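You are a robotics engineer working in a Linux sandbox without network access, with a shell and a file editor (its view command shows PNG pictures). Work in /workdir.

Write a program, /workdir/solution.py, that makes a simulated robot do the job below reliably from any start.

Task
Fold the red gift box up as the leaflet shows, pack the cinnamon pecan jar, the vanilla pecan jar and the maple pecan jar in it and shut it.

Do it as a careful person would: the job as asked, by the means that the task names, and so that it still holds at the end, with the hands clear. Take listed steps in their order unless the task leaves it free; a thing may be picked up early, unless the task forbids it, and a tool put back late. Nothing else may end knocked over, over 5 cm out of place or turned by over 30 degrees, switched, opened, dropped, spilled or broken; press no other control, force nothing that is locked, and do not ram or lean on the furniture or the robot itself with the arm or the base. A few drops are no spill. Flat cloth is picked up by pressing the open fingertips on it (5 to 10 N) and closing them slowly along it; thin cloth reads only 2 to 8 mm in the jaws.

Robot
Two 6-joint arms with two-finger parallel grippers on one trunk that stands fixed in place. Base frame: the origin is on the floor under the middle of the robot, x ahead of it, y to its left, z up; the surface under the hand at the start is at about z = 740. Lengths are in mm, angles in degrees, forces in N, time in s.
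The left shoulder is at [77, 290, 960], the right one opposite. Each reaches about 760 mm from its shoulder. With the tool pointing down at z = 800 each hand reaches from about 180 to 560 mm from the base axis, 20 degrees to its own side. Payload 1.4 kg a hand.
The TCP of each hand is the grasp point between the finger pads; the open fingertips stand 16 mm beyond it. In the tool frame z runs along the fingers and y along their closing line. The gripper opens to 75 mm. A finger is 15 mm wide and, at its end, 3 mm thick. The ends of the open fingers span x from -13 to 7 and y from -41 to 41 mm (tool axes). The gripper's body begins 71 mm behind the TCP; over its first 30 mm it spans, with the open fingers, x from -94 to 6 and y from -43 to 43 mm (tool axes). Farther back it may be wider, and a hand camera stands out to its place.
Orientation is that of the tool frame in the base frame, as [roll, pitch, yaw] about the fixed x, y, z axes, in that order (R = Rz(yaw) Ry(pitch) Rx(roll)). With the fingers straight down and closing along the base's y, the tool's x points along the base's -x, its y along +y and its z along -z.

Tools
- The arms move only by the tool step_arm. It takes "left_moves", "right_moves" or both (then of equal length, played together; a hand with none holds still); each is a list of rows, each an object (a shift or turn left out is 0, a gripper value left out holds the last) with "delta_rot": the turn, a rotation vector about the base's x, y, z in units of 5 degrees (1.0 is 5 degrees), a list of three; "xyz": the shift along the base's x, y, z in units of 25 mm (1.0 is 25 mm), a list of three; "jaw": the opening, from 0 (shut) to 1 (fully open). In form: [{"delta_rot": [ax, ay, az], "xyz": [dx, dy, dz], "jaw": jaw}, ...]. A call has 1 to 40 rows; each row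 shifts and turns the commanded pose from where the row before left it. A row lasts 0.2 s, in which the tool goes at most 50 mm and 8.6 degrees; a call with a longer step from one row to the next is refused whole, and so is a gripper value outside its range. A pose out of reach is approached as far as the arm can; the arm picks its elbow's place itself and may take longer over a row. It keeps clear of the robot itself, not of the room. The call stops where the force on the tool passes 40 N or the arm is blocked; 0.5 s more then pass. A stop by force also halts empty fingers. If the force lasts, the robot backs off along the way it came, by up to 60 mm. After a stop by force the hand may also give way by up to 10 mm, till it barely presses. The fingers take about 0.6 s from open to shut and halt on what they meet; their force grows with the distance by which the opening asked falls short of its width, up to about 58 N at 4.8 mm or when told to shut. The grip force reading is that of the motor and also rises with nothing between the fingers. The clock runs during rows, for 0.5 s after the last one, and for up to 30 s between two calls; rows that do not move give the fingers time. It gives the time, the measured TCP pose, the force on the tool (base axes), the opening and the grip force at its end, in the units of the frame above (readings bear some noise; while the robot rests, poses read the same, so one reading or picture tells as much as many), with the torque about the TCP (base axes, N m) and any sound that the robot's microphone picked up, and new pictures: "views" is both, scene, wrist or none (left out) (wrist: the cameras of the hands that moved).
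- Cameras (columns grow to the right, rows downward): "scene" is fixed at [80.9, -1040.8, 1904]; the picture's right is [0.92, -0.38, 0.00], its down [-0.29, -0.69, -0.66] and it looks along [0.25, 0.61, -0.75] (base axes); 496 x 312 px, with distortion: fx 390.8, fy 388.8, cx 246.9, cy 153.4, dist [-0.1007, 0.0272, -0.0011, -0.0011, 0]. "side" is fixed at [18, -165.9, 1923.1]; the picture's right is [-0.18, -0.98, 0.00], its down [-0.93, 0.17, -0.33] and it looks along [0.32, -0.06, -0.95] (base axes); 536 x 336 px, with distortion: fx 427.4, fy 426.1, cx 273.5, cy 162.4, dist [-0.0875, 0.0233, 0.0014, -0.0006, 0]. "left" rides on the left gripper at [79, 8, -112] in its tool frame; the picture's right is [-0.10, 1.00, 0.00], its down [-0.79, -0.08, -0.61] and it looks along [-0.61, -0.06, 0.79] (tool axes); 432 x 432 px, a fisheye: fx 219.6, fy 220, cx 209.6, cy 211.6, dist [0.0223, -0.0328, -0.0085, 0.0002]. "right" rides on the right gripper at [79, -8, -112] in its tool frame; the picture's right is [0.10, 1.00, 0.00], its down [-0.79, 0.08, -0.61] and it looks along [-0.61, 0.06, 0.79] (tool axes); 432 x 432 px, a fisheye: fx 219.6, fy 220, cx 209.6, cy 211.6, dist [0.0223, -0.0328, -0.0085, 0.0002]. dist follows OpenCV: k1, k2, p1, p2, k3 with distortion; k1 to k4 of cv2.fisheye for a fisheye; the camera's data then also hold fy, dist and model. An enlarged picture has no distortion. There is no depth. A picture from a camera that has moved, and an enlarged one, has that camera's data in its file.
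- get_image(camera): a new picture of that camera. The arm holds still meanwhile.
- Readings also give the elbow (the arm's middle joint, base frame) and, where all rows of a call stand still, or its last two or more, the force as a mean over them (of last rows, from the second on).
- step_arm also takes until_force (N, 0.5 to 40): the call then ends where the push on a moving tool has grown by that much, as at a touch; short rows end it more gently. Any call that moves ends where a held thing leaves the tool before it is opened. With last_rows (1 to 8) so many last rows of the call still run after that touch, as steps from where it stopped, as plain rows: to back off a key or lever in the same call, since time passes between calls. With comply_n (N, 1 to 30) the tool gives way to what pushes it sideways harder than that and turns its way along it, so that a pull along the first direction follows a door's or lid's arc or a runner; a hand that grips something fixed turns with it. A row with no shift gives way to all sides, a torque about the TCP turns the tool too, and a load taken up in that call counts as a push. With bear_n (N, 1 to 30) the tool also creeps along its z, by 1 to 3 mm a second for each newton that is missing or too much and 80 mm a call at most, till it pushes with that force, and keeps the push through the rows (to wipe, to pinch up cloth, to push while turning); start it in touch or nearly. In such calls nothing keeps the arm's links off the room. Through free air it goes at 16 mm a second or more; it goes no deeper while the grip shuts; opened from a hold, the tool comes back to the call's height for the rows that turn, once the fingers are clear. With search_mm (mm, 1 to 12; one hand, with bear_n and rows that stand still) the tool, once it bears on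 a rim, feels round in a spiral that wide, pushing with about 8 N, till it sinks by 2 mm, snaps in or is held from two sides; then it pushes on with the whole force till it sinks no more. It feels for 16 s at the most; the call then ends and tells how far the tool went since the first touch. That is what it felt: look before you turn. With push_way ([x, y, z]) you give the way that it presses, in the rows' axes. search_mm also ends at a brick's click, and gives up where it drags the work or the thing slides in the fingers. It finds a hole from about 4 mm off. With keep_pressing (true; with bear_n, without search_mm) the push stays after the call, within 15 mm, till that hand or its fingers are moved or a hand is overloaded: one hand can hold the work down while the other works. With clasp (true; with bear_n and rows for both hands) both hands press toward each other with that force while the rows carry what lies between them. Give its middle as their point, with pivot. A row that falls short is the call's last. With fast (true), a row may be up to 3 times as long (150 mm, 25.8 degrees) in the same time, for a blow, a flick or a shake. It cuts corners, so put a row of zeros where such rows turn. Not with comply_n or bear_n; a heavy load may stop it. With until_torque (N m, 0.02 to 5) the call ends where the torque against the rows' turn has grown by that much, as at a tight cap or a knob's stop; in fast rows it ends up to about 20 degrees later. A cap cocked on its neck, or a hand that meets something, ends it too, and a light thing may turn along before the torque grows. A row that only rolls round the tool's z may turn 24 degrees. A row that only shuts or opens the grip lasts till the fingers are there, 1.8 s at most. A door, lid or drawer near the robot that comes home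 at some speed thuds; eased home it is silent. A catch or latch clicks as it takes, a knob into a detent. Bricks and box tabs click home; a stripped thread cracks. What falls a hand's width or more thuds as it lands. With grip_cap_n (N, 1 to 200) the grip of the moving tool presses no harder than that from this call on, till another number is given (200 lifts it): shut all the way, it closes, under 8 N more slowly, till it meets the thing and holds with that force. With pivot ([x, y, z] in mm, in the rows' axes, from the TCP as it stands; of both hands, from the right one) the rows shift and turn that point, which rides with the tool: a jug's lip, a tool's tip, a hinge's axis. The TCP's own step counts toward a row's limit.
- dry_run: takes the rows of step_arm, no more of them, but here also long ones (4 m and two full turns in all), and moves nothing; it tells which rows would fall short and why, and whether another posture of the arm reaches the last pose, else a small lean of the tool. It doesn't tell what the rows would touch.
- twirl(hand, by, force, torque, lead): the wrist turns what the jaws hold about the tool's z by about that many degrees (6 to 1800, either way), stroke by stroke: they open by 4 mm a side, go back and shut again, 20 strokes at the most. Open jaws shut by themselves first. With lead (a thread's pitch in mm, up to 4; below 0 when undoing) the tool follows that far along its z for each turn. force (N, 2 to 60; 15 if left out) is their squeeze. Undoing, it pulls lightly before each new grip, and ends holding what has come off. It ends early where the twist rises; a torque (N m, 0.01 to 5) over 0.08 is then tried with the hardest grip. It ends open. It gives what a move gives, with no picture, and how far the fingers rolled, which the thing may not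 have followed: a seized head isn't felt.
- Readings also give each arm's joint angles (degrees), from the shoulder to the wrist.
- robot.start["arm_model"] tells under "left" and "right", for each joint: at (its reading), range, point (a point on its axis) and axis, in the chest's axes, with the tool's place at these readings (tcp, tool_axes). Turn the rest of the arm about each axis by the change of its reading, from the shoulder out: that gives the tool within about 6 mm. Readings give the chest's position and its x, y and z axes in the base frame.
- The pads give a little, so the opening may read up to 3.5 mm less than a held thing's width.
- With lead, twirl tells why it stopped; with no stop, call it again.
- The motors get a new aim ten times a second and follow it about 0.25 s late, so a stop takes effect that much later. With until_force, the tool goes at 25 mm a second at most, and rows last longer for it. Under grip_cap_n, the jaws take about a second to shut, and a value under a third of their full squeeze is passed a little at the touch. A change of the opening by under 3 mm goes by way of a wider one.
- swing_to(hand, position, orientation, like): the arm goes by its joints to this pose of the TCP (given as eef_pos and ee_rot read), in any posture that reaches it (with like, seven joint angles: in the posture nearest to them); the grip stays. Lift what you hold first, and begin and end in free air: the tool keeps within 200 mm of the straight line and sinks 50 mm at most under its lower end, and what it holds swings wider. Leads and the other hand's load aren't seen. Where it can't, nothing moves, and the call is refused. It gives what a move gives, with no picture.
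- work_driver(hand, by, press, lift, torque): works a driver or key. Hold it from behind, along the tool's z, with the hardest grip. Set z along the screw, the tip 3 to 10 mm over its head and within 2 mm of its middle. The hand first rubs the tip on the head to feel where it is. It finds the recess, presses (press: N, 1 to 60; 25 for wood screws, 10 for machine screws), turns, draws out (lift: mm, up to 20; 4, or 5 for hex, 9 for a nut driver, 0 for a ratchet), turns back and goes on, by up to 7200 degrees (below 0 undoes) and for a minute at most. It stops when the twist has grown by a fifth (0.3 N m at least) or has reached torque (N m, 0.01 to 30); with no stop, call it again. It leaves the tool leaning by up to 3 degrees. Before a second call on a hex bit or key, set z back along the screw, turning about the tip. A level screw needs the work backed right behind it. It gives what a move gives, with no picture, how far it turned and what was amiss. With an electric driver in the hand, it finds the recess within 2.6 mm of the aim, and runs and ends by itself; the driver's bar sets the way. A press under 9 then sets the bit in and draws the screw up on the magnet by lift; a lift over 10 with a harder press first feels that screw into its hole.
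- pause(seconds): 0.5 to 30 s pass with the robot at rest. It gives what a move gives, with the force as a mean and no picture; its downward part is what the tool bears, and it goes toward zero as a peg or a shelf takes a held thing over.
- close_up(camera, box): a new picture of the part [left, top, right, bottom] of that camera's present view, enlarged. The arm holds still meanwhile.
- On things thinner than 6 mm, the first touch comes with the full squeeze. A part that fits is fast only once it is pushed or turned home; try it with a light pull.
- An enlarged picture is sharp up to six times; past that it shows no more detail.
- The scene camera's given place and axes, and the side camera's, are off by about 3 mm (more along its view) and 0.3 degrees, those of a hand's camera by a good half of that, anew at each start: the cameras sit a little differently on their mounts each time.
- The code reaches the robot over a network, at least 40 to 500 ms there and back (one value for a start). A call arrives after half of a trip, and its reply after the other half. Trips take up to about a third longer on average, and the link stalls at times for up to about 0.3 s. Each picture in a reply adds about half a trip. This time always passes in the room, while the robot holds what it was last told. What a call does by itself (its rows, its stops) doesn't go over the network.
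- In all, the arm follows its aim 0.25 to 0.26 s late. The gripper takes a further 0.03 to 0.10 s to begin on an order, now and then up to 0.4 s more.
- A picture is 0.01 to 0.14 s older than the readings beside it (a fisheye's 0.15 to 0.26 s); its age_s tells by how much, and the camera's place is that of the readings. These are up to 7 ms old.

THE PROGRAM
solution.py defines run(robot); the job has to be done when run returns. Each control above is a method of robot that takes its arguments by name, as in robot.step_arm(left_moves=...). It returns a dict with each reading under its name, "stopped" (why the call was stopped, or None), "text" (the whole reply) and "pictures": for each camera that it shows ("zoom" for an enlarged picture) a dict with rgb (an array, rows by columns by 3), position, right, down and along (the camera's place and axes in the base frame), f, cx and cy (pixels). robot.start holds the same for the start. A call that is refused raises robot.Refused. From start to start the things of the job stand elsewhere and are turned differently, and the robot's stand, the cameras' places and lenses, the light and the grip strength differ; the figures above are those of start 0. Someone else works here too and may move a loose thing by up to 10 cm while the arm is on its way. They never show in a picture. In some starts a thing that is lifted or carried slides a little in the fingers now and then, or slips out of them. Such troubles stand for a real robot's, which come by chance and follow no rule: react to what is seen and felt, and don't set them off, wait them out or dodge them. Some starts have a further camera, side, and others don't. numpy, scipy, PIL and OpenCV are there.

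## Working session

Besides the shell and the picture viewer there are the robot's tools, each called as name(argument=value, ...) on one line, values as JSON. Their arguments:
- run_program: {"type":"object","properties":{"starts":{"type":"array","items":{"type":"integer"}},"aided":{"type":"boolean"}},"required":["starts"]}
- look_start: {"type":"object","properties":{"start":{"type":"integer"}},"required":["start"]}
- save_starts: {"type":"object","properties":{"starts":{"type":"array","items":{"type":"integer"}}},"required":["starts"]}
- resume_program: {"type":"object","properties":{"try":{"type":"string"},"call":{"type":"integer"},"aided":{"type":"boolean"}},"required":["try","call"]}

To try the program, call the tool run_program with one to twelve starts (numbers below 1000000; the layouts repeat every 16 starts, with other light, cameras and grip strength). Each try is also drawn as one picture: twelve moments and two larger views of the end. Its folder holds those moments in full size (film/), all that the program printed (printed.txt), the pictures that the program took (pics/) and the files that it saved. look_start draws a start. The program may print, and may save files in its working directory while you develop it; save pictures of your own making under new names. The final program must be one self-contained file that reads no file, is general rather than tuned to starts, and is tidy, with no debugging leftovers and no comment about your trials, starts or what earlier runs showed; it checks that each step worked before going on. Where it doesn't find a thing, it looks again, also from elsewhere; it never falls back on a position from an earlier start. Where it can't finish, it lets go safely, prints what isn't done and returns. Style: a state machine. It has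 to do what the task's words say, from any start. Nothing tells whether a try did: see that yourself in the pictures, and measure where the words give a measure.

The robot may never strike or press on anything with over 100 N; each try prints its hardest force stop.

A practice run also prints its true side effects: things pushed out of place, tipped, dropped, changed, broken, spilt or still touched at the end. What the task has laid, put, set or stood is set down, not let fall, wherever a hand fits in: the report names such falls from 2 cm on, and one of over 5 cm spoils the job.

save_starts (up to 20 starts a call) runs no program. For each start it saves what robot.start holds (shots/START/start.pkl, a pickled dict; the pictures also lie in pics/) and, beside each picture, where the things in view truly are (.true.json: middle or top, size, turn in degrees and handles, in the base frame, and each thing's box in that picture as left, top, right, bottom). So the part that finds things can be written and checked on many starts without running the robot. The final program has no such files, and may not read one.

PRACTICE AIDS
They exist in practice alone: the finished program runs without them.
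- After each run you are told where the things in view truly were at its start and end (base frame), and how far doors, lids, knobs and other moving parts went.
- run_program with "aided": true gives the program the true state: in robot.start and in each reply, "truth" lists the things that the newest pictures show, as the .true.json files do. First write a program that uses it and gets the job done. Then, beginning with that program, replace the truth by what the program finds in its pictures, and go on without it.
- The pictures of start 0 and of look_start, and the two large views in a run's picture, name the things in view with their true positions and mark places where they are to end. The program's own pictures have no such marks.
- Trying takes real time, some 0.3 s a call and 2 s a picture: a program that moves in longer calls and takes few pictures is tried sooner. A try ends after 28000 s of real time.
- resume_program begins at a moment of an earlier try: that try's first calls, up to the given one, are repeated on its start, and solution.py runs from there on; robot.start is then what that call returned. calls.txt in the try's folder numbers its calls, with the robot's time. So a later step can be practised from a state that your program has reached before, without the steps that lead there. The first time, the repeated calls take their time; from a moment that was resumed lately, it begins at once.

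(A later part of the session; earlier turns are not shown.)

```bash
cd /workdir; ls; wc -l src/*.py; ls runs | tail -15
```

```text
__pycache__
build.sh
dev
last.sh
mk.sh
pics
runs
shots
show.sh
solution.py
src
start0
sum.sh
tmp
  109 src/a_geometry.py
  158 src/b_box.py
  206 src/c_vision.py
  127 src/d_table.py
  311 src/e_rig.py
  350 src/f_fold.py
  137 src/g_jars.py
  136 src/h_lid.py
  350 src/i_job.py
 1884 total
076_start6
076_start8
077_start0
078_start17
078_start19
078_start23
078_start24
078_start25
078_start26
078_start27
078_start31
078_start33
078_start36
078_start39
078_start44
```

```bash
cd /workdir; cat src/g_jars.py; cat src/i_job.py
```

```text
# ---------------------------------------------------------------- handling the jars

GRASP_HEIGHT, PACK_LEAN = 27, 28
SLOTS = (-56, 0, 56)
BEAM_CORNER = vec(155, 430, 836)
CAMERA_CORNERS = np.array(list(itertools.product((70, 104), (-22, 22), (-140, -106))))
Grasp = namedtuple('Grasp', 'hand place lean')


def jar_goal(grasp, height, jaw):
    return goal(grasp.place, grasp.hand, height * UP, 0, grasp.lean, 0, jaw, ZERO)


def camera_clear(target, table, others):
    """Whether the hand's camera keeps off the robot's beam and the things on the table."""
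    corners = target.position + CAMERA_CORNERS @ target.axes.T
    beyond_beam = np.maximum(np.abs(corners) - BEAM_CORNER, 0)
    low = corners[corners[:, 2] < TABLE + 55, :2]
    return np.linalg.norm(beyond_beam, axis=1).min() > 22 and (table.clearance(low, others) > 15).all()


def plan_grasp(rig, hand, spot, lean, table, others):
    """The heading from which the hand best takes or sets down a jar at that spot, or None."""
    options = []
    for heading in range(10, -111, -10):
        grasp = Grasp(hand, Place(*spot, hand.side * heading), lean)
        misses, slack, joints = [], [], hand.arm.home
        for height in (90, GRASP_HEIGHT):
            joints, miss = hand.arm.inverse(*jar_goal(grasp, height, 75)[:2], joints)
            misses.append(miss)
            slack.append(np.abs(hand.arm.range - joints[:, None]).min())
        if max(misses) < 1 and min(slack) > 5 and camera_clear(jar_goal(grasp, GRASP_HEIGHT, 75), table, others):
            fingers = grasp.place.world([(x, y, 0) for x in (-20, 15) for y in (-45, 45)])[:, :2]
            bearing = np.degrees(np.arctan2(*(spot - hand.foot)[::-1]))
            room = min(table.clearance(fingers, others).min(), 25)
            options.append((room + 0.3 * min(*slack, 25) - 0.08 * abs(heading + 20 - hand.side * bearing), grasp))
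    return next((grasp for _, grasp in sorted(options, key=lambda option: -option[0])
                 if rig.reaches(hand, [jar_goal(grasp, height, 75) for height in (110, GRASP_HEIGHT - 8)])), None)


def in_the_way(spots, poses):
    """Which jar spots the sliding blank, the folding hands or the standing lid would need."""
    work = Place(*poses[-1])
    swept = np.concatenate([Place(*pose).world(BLANK_EDGE)[:, :2] for pose in [*poses[::2], poses[-1]]])
    brushed = np.array([np.linalg.norm(swept - spot, axis=1).min() < JAR_RADIUS + 20 for spot in spots])
    x, y = np.transpose(spots)
    beside = (abs(x - ear_place(work).x - 12) < 112) & (abs(y - work.y) < 350)
    return brushed | beside | (abs(y) < 225) | (abs(y - work.y) < 200)


def plan_parking(rig, hand, spot, table, others, poses):
    """How to take a jar and where to put it so that it is out of the way and can be packed from there, or None."""
    spots = table.spots[::5, ::5][table.inland[::5, ::5] > JAR_RADIUS + 20]
    spots = spots[(hand.side * spots[:, 1] > 0) & (table.clearance(spots, others) > JAR_RADIUS + 35)]
    for margin in ((0, 0), (-12, 0), (12, 0), (0, -12 * hand.side)):
        spots = spots[~in_the_way(spots + margin, poses)]
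    reach = np.linalg.norm(spots - hand.foot, axis=1)
    costs = (np.linalg.norm(spots - spot, axis=1) + 3 * np.maximum(abs(reach - 400) - 130, 0)
             + 4 * np.maximum(95 - table.clearance(spots, others), 0))
    for lean in (PACK_LEAN, 14, 0, 38, -14, 43, 46, 49):
        take = plan_grasp(rig, hand, spot, lean, table, others)
        for target in spots[np.argsort(costs)][:12] if take else ():
            put = plan_grasp(rig, hand, target, lean, table, others)
            if put and plan_grasp(rig, hand, target, PACK_LEAN, table, others):
                return take, put
    return None


def check_jar(hand):
    tell([hand], 'jar')  #dev
    if hand.opening < 36:
        raise Trouble('the jar is not in the fingers')


def gate(box, hand, jaw):
    """The point beside the box by which a hand passes the standing lid."""
    return goal(box, hand, (-20, 255, 105), PACK_LEAN, 0, -90, jaw, ZERO)


def take_jar(rig, jar, grasp):
    """Comes down on the jar, looking for it on the way, and takes it."""
    hand, higher = grasp.hand, 2.3 * max(grasp.lean - PACK_LEAN, 0)
    rig.travel({hand: jar_goal(grasp, 95 + higher, 75)}, 90)
    for tolerance, height in ((25, 75 + higher), (7, 66)):
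        rig.settle([hand])
        spot, view = grasp.place.pose[:2], rig.view(hand)
        lids = [lid for lid in find_lids(view, spot - 60, spot + 60, cell=1.0)
                if np.linalg.norm(lid.spot - spot) < tolerance]
        seen_jar(rig, jar, view, spot, lids)  #dev
        if not lids:
            raise Trouble(f'the {jar} jar is not where it was')
        grasp = grasp._replace(place=Place(*max(lids, key=lambda lid: lid.score).spot, grasp.place.yaw))
        rig.go({hand: [jar_goal(grasp, height, 75)]}, step=20)
    rig.go({hand: [jar_goal(grasp, GRASP_HEIGHT, 75)]}, step=10)
    rig.settle([hand])
    rig.go({hand: [jar_goal(grasp, GRASP_HEIGHT, 0)]}, grip_cap_n=30)
    check_jar(hand)
    return grasp


def carry_jar(rig, hand, path):
    for target in path:
        rig.go({hand: [target]})
        check_jar(hand)


def set_jar_down(rig, hand, target, lift):
    rig.go({hand: [target]}, step=12)
    check_jar(hand)
    rig.shift([hand], jaw=58, grip_cap_n=200)
    rig.shift([hand], lift * UP, step=20)


def park_jar(rig, jar, take, put, table, others):
    take = take_jar(rig, jar, take)
    free_way = table.clearance(np.linspace(take.place.pose[:2], put.place.pose[:2], 20), others).min() > 55
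    way = [take._replace(place=Place(*pose)) for pose in np.linspace(take.place.pose, put.place.pose, 12)]
    height = next((height for height in range(GRASP_HEIGHT + (16 if free_way else 58), 130, 10)
                   if all(camera_clear(jar_goal(grasp, height, 0), table, others) for grasp in way)), 130)
    carry_jar(rig, take.hand, [jar_goal(take, height, 0), jar_goal(put, height, 0)])
    rig.settle([take.hand])
    set_jar_down(rig, take.hand, jar_goal(put, GRASP_HEIGHT - 2, 0), 70)


def pack_jar(rig, jar, grasp, slot):
    box, hand = rig.box, grasp.hand

    def over_slot(height):
        return goal(rig.box, hand, (2, hand.side * slot, height), PACK_LEAN, 0, -90, 0, ZERO)

    rig.go({hand: [gate(box, hand, 75)]})
    grasp = take_jar(rig, jar, grasp)
    carry_jar(rig, hand, [jar_goal(grasp, 90, 0), gate(box, hand, 0), over_slot(105)])
    rig.aim([hand])
    set_jar_down(rig, hand, over_slot(GRASP_HEIGHT + 1), 82)


# ---------------------------------------------------------------- the state machine

class Job:
    """Each state checks what the last look showed, does one thing, looks, and names the next state."""
    # state: (what is not done if it fails, how often it may run, the creases that it moves)
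    STATES = {
        'find_blank': ('finding the box', 3, ()),
        'map_table': ('finding the jars', 3, ()),
        'clear_jars': ('putting the jars out of the way', 9, ()),
        'place_blank': ('bringing the blank to the work place', 9, ()),
        'front_wall': ('raising the front wall', 16, ('front', *both(front_ear=0))),
        'front_ears': ('folding the front ears in', 6, ('front', *both(front_ear=0))),
        'back_ears': ('folding the back ears in', 22, (*both(back_ear=0),)),
        'side_walls': ('raising the side walls', 14, (*both(outer=0, inner=0),)),
        'lock_left': ('locking the left wall', 6, ('back', *both(outer=0, inner=0))),
        'lock_right': ('locking the right wall', 4, ('outerR', 'innerR')),
        'pack_jars': ('packing the jars', 12, ()),
        'fold_wings': ('folding the lid wings in', 8, ('lid', *both(wing=0))),
        'shut_lid': ('shutting the lid', 9, ('lid', 'flap')),
    }

    def __init__(self, robot):
        self.rig = Rig(robot)
        self.table = self.work = None
        self.jars, self.packed, self.locked = {}, {}, []
        self.visits = Counter()

    def find_blank(self):
        """Finds the blank, and learns the hands' errors by looking at it from several postures."""
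        rig = self.rig
        rig.go({hand: [goal(Place(0, 0, 0), hand, (340, 110 + 40 * self.visits['find_blank'], 190), jaw=75)]
                for hand in rig.hands})
        scene, views = rig.scene_view(), [rig.view(hand) for hand in rig.hands]
        box = search_box([scene] + views, Box(0, 0, 0))
        fit = fit_outline([align_view(view, box) for view in views] + [scene], box, spreads(box, 20),
                          [(15, 5), (15, 5), (3, 0.3)], (16, 12, 8, 5, 3, 3))
        if min(fit.hits[:2]) < 80:
            raise Trouble('the blank is not to be seen')
        for hand, *sighting in zip(rig.hands, views, fit.views, fit.covariances):
            hand.learn(*sighting)
        seen(rig, rig.hands, views, box, fit, [1, 1], 20, ())  #dev
        rig.box = fit.box
        middle = Place(0, rig.box.world((60, 0, 0))[1] / 2, 0)
        for point, *attitude in (((330, 100, 80), 30, 0, -50), ((400, 130, 80), 10, 30, 20),
                                 ((280, 150, 80), -15, -15, -20), ((330, 140, 80), 0, 0, -80)):
            rig.go({hand: [goal(middle, hand, point, *attitude)] for hand in rig.hands})
            views = [rig.view(hand) for hand in rig.hands]
            if rig.measure(rig.hands, views, rig.box, 0, view_spread=(10, 3)) is None:
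                raise Trouble('the blank is not where it was')
        return 'map_table'

    def survey(self):
        """Views of the whole table from above; the stands change from one survey to the next."""
        rig, views = self.rig, []
        self.visits['survey'] += 1
        shift = (0, 35, -35)[self.visits['survey'] % 3 - 1]
        for point, *attitude in (((370, 230 + shift, 215), 0, 18, 0), ((330, 400 + shift, 200), 0, 0, -20),
                                 ((430, 340 - shift, 200), 10, 15, -50)):
            rig.go({hand: [goal(Place(0, 0, 0), hand, point, *attitude, jaw=75)] for hand in rig.hands})
            views += [rig.view(hand) for hand in rig.hands]
        self.jars = {jar: spot for jar, spot in find_jars(views).items() if jar not in self.packed}
        surveyed(self, views)  #dev
        self.note_packed(self.jars)
        return views

    def map_table(self):
        views = self.rig.watch() + self.survey()
        if len(self.jars) < len(JARS):
            return 'map_table'
        views.append(self.rig.scene_view())
        self.table = TableMap(views, self.rig.box, self.jars)
        self.work = choose_work_place(self.table)
        mapped(self, views)  #dev
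        return 'clear_jars'

    def jar_setting(self, jar):
        """The hand on a jar's side, the jar's spot and those of the other jars on the table."""
        spot = self.jars[jar]
        others = [other for name, other in self.jars.items() if name != jar]
        return self.rig.left if spot[1] > 0 else self.rig.right, spot, others

    def packing_grasp(self, jar):
        hand, spot, others = self.jar_setting(jar)
        return plan_grasp(self.rig, hand, spot, PACK_LEAN, self.table, others)

    def put_aside(self, jars, poses):
        """Moves the first of these jars that can be moved out of the way of the box at those poses."""
        for jar in jars:
            hand, spot, others = self.jar_setting(jar)
            plan = plan_parking(self.rig, hand, spot, self.table, others, poses)
            if plan:
                break
        else:
            raise Trouble('there is no room to put a jar aside')
        take, put = plan
        note('park', jar, take.place.pose, put.place.pose, take.lean)  #dev
        del self.jars[jar]
        park_jar(self.rig, jar, take, put, self.table, others)
        self.jars[jar] = put.place.pose[:2]
        step_aside(self.rig, hand)

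    def clear_jars(self):
        if len(self.jars) < len(JARS):
            self.survey()
            return 'clear_jars'
        poses = plan_slide(self.table, self.rig.box, self.work)
        awkward = [jar for jar in JARS if in_the_way([self.jars[jar]], poses)[0] or not self.packing_grasp(jar)]
        if awkward:
            self.put_aside(awkward, poses)
            return 'clear_jars'
        self.rig.watch()
        return 'place_blank'

    def slide_to(self, place, tolerance=(22, 25, 8)):
        """Slides the blank toward the place unless it lies there, and tells whether it did."""
        rig = self.rig
        if (np.abs(rig.box.pose - place.pose) < tolerance).all():
            return False
        slide_blank(rig, plan_slide(self.table, rig.box, place))
        rig.watch()
        return True

    def place_blank(self):
        return 'place_blank' if self.slide_to(self.work, (12, 15, 6)) else 'front_wall'

    def make_room(self, hand):
        """Takes the other hand out of this one's way."""
        other = self.rig.other(hand)
        self.rig.travel({other: goal(self.rig.box, other, (0, 275, 110), 10)}, 110)

    def front_wall(self):
        rig, hinge = self.rig, front_hinge(self.rig, np.interp(self.rig.box.x, (410, 450), (3, 10)))
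        if hinge.angle > min(85, 91 - 2 * self.visits['push_over']):
            return 'front_ears'
        if self.slide_to(self.work):
            pass
        elif hinge.angle < 12:
            self.make_room(hinge.hand)
            pry(rig, [hinge], 40)
        elif hinge.angle < 38:
            self.make_room(hinge.hand)
            clamp(rig, [hinge])
            bend_up(rig, hinge)
        else:
            holder = rig.other(hinge.hand)
            rig.approach({holder: goal(rig.box, holder, (38, 62, 13), 20, 10)}, 90)
            rig.land([holder], 10, 27)
            self.visits['push_over'] += 1
            push_over(rig, [front_hinge(rig, 20)], 158, 18)
            rig.watch({'front': 84, **both(front_ear=-25)})
        return 'front_wall'

    def front_ears(self):
        if self.rig.box.least('front_ear') > 72:
            return 'back_ears'
        if not self.slide_to(self.work, (45, 35, 8)):
            twist_front_ears(self.rig, ear_place(self.work))
            self.rig.watch({'front': self.rig.box['front'], **both(front_ear=85)})
        return 'front_ears'

    def back_ears(self):
        rig = self.rig
        if rig.box.least('back_ear') > 80:
            return 'side_walls'
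        hinges = [ear_hinge(rig, hand, 22) for hand in rig.hands]
        hinge = next((hinge for hinge in hinges if hinge.angle < 40), None)
        if self.slide_to(ear_place(self.work)):
            pass
        elif not hinge:
            push_over(rig, hinges, 172)
            rig.watch(both(back_ear=95))
        elif hinge.angle < 12:
            hinge = ear_hinge(rig, hinge.hand, 12, crossed=hinge.hand.side * rig.box.y < -65)
            self.make_room(hinge.hand)
            pry(rig, [hinge], 90)
        else:
            self.make_room(hinge.hand)
            clamp(rig, [hinge])
            bend_up(rig, hinge)
        return 'back_ears'

    def side_walls(self):
        rig = self.rig
        hinges = [side_hinge(rig, hand) for hand in rig.hands if rig.box['outer' + hand.tag] < 20]
        flat = [hinge for hinge in hinges if hinge.angle < 12]
        if self.slide_to(ear_place(self.work), (30, 30, 8)):
            pass
        elif flat:
            pry(rig, flat, 90)
        elif hinges:
            clamp(rig, hinges)
            bend_sides(rig, hinges)
            rig.watch(both(outer=38, inner=22))
        else:
            return 'lock_left'
        return 'side_walls'

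    def lock(self, hand):
        """Locks that hand's side while the other hand holds the box."""
        rig = self.rig
        if not any(roll_side(rig, hand) or stays_locked(rig, hand) for _ in range(3)):
            raise Trouble('the tabs did not go home')
        self.locked.append(hand)
        rig.box = with_locked_side(rig.box, hand).folded({'front': 87, 'back': 83})
        leave_walls(rig, rig.hands)
        rig.watch({name: rig.box[name] for name in ('back', 'front')})

    def lock_left(self):
        if self.rig.left in self.locked:
            return 'lock_right'
        if not self.slide_to(ear_place(self.work), (30, 30, 8)):
            raise_back_wall(self.rig, MIDDLE)
            self.rig.glance([self.rig.left], {})
            self.lock(self.rig.left)
        return 'lock_left'

    def lock_right(self):
        if self.rig.right in self.locked:
            return 'pack_jars'
        take_walls(self.rig, [self.rig.left])
        carry(self.rig, [self.rig.left], MIDDLE)
        self.rig.glance(self.rig.hands, {})
        self.lock(self.rig.right)
        return 'lock_right'

    def carry_to(self, place):
        """Takes the standing box to the place unless it stands there, and tells whether it did."""
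        rig = self.rig
        if (np.abs(rig.box.pose - place.pose) < (17, 27, 7)).all():
            return False
        take_walls(rig, rig.hands)
        carry(rig, rig.hands, place)
        leave_walls(rig, rig.hands)
        rig.watch()
        return True

    def note_packed(self, spots):
        """Counts as packed those of the jars at these spots that stand in the box."""
        for jar, spot in list(spots.items()):
            x, y, _ = self.rig.box.local((*spot, TABLE))
            if self.locked and abs(x) < 45 and abs(y) < 85:
                self.packed[jar] = y
                self.jars.pop(jar, None)
        note('packed', self.packed)  #dev

    def look_inside(self):
        views, box = self.rig.watch(), self.rig.box
        lids = [lid for view in views
                for lid in find_lids(view, box.pose[:2] - 130, box.pose[:2] + 130, JAR_HEIGHT + 3, 1.5)]
        self.note_packed({lid.jar: lid.spot for lid in sorted(lids, key=lambda lid: lid.score)})
        return views

    def pack_jars(self):
        rig = self.rig
        jar = next((jar for jar in JARS if jar not in self.packed), None)
        if not jar:
            return 'fold_wings'
        if jar not in self.jars:
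            self.survey()
            self.look_inside()
        elif not self.carry_to(MIDDLE):
            hand, grasp = self.jar_setting(jar)[0], self.packing_grasp(jar)
            step_aside(rig, rig.other(hand))
            if not grasp:
                self.put_aside([jar], [rig.box.pose])
                return 'pack_jars'
            slot = max(SLOTS[::hand.side], key=lambda slot: min([35] + [abs(slot - y) for y in self.packed.values()]))
            del self.jars[jar]
            pack_jar(rig, jar, grasp, slot)
            if covers_card(self.look_inside(), rig.box.world((0, slot, JAR_HEIGHT + 3))):
                self.packed.setdefault(jar, slot)
        return 'pack_jars'

    def fold_wings(self):
        rig = self.rig
        if rig.box.least('wing') > 85:
            return 'shut_lid'
        creased = rig.box.least('wing') > 38
        if self.carry_to(LID_PLACE if creased else MIDDLE):
            pass
        elif creased:
            squeeze_wings(rig)
            rig.watch({'lid': 2, **both(wing=93)})
        else:
            crease_wings(rig, LID_PLACE)
            rig.watch({'lid': 2, **both(wing=47)})
        return 'fold_wings'

    def shut_lid(self):
        rig, box = self.rig, self.rig.box
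        slope = 180 - box['back'] - box['lid']
        if slope < 6 and box['flap'] > 70:
            return 'done'
        if slope < 22 and box['flap'] > 70:
            step_aside(rig, rig.right)
            press_lid(rig, rig.left, box['lid'] - 25)
            rig.watch({'lid': 96, 'flap': 82})
        elif self.carry_to(LID_PLACE):
            pass
        elif box['flap'] < 42:
            crease_flap(rig)
            rig.watch({'lid': 2, 'flap': 55})
        else:
            step_aside(rig, rig.right)
            self.visits['tuck'] += 1
            tuck(rig, rig.left, 95 + 4 * self.visits['tuck'])
            rig.watch({'lid': 96, 'flap': 82})
        return 'shut_lid'

    def let_go(self):
        """Sets down a jar that a hand still holds, opens the fingers and draws the hands back."""
        rig = self.rig
        for hand in rig.hands:
            with contextlib.suppress(Trouble):
                if hand.goal.jaw == 0 and hand.opening > 36:
                    rig.shift([hand], (TABLE + GRASP_HEIGHT - hand.goal.position[2]) * UP, step=8, until_force=12)
            with contextlib.suppress(Trouble):
                rig.shift([hand], jaw=min(hand.opening + 16, 75), push=ZERO, grip_cap_n=200)
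                rig.shift([hand], 15 * UP - 35 * hand.goal.axes[:, 2], step=15)

    def recover(self, state):
        """After a trouble: lets go and looks at the box afresh."""
        self.let_go()
        if self.rig.box and state != 'find_blank':
            fixed = [name + hand.tag for name in ('outer', 'inner') for hand in self.locked]
            self.rig.watch({name: self.rig.box[name] for name in self.STATES[state][2] if name not in fixed})

    def run(self, state='find_blank'):
        """Runs the states; gives the one that could not be finished, or 'done'."""
        troubled = False
        while state != 'done' and self.visits[state] < self.STATES[state][1]:
            enter(self, state, troubled)  #dev
            self.visits[state] += 1
            try:
                if troubled:
                    self.recover(state)
                state, troubled = getattr(self, state)(), False
            except (Trouble, self.rig.robot.Refused) as trouble:
                print(f'{self.STATES[state][0]}: {trouble}')
                troubled = True
        if troubled:
            self.let_go()
        return state


def run(robot):
    state = Job(robot).run()
    if state != 'done':
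        steps = [step for step, _, _ in Job.STATES.values()]
        print('Not done:', ', '.join(steps[list(Job.STATES).index(state):]))
```

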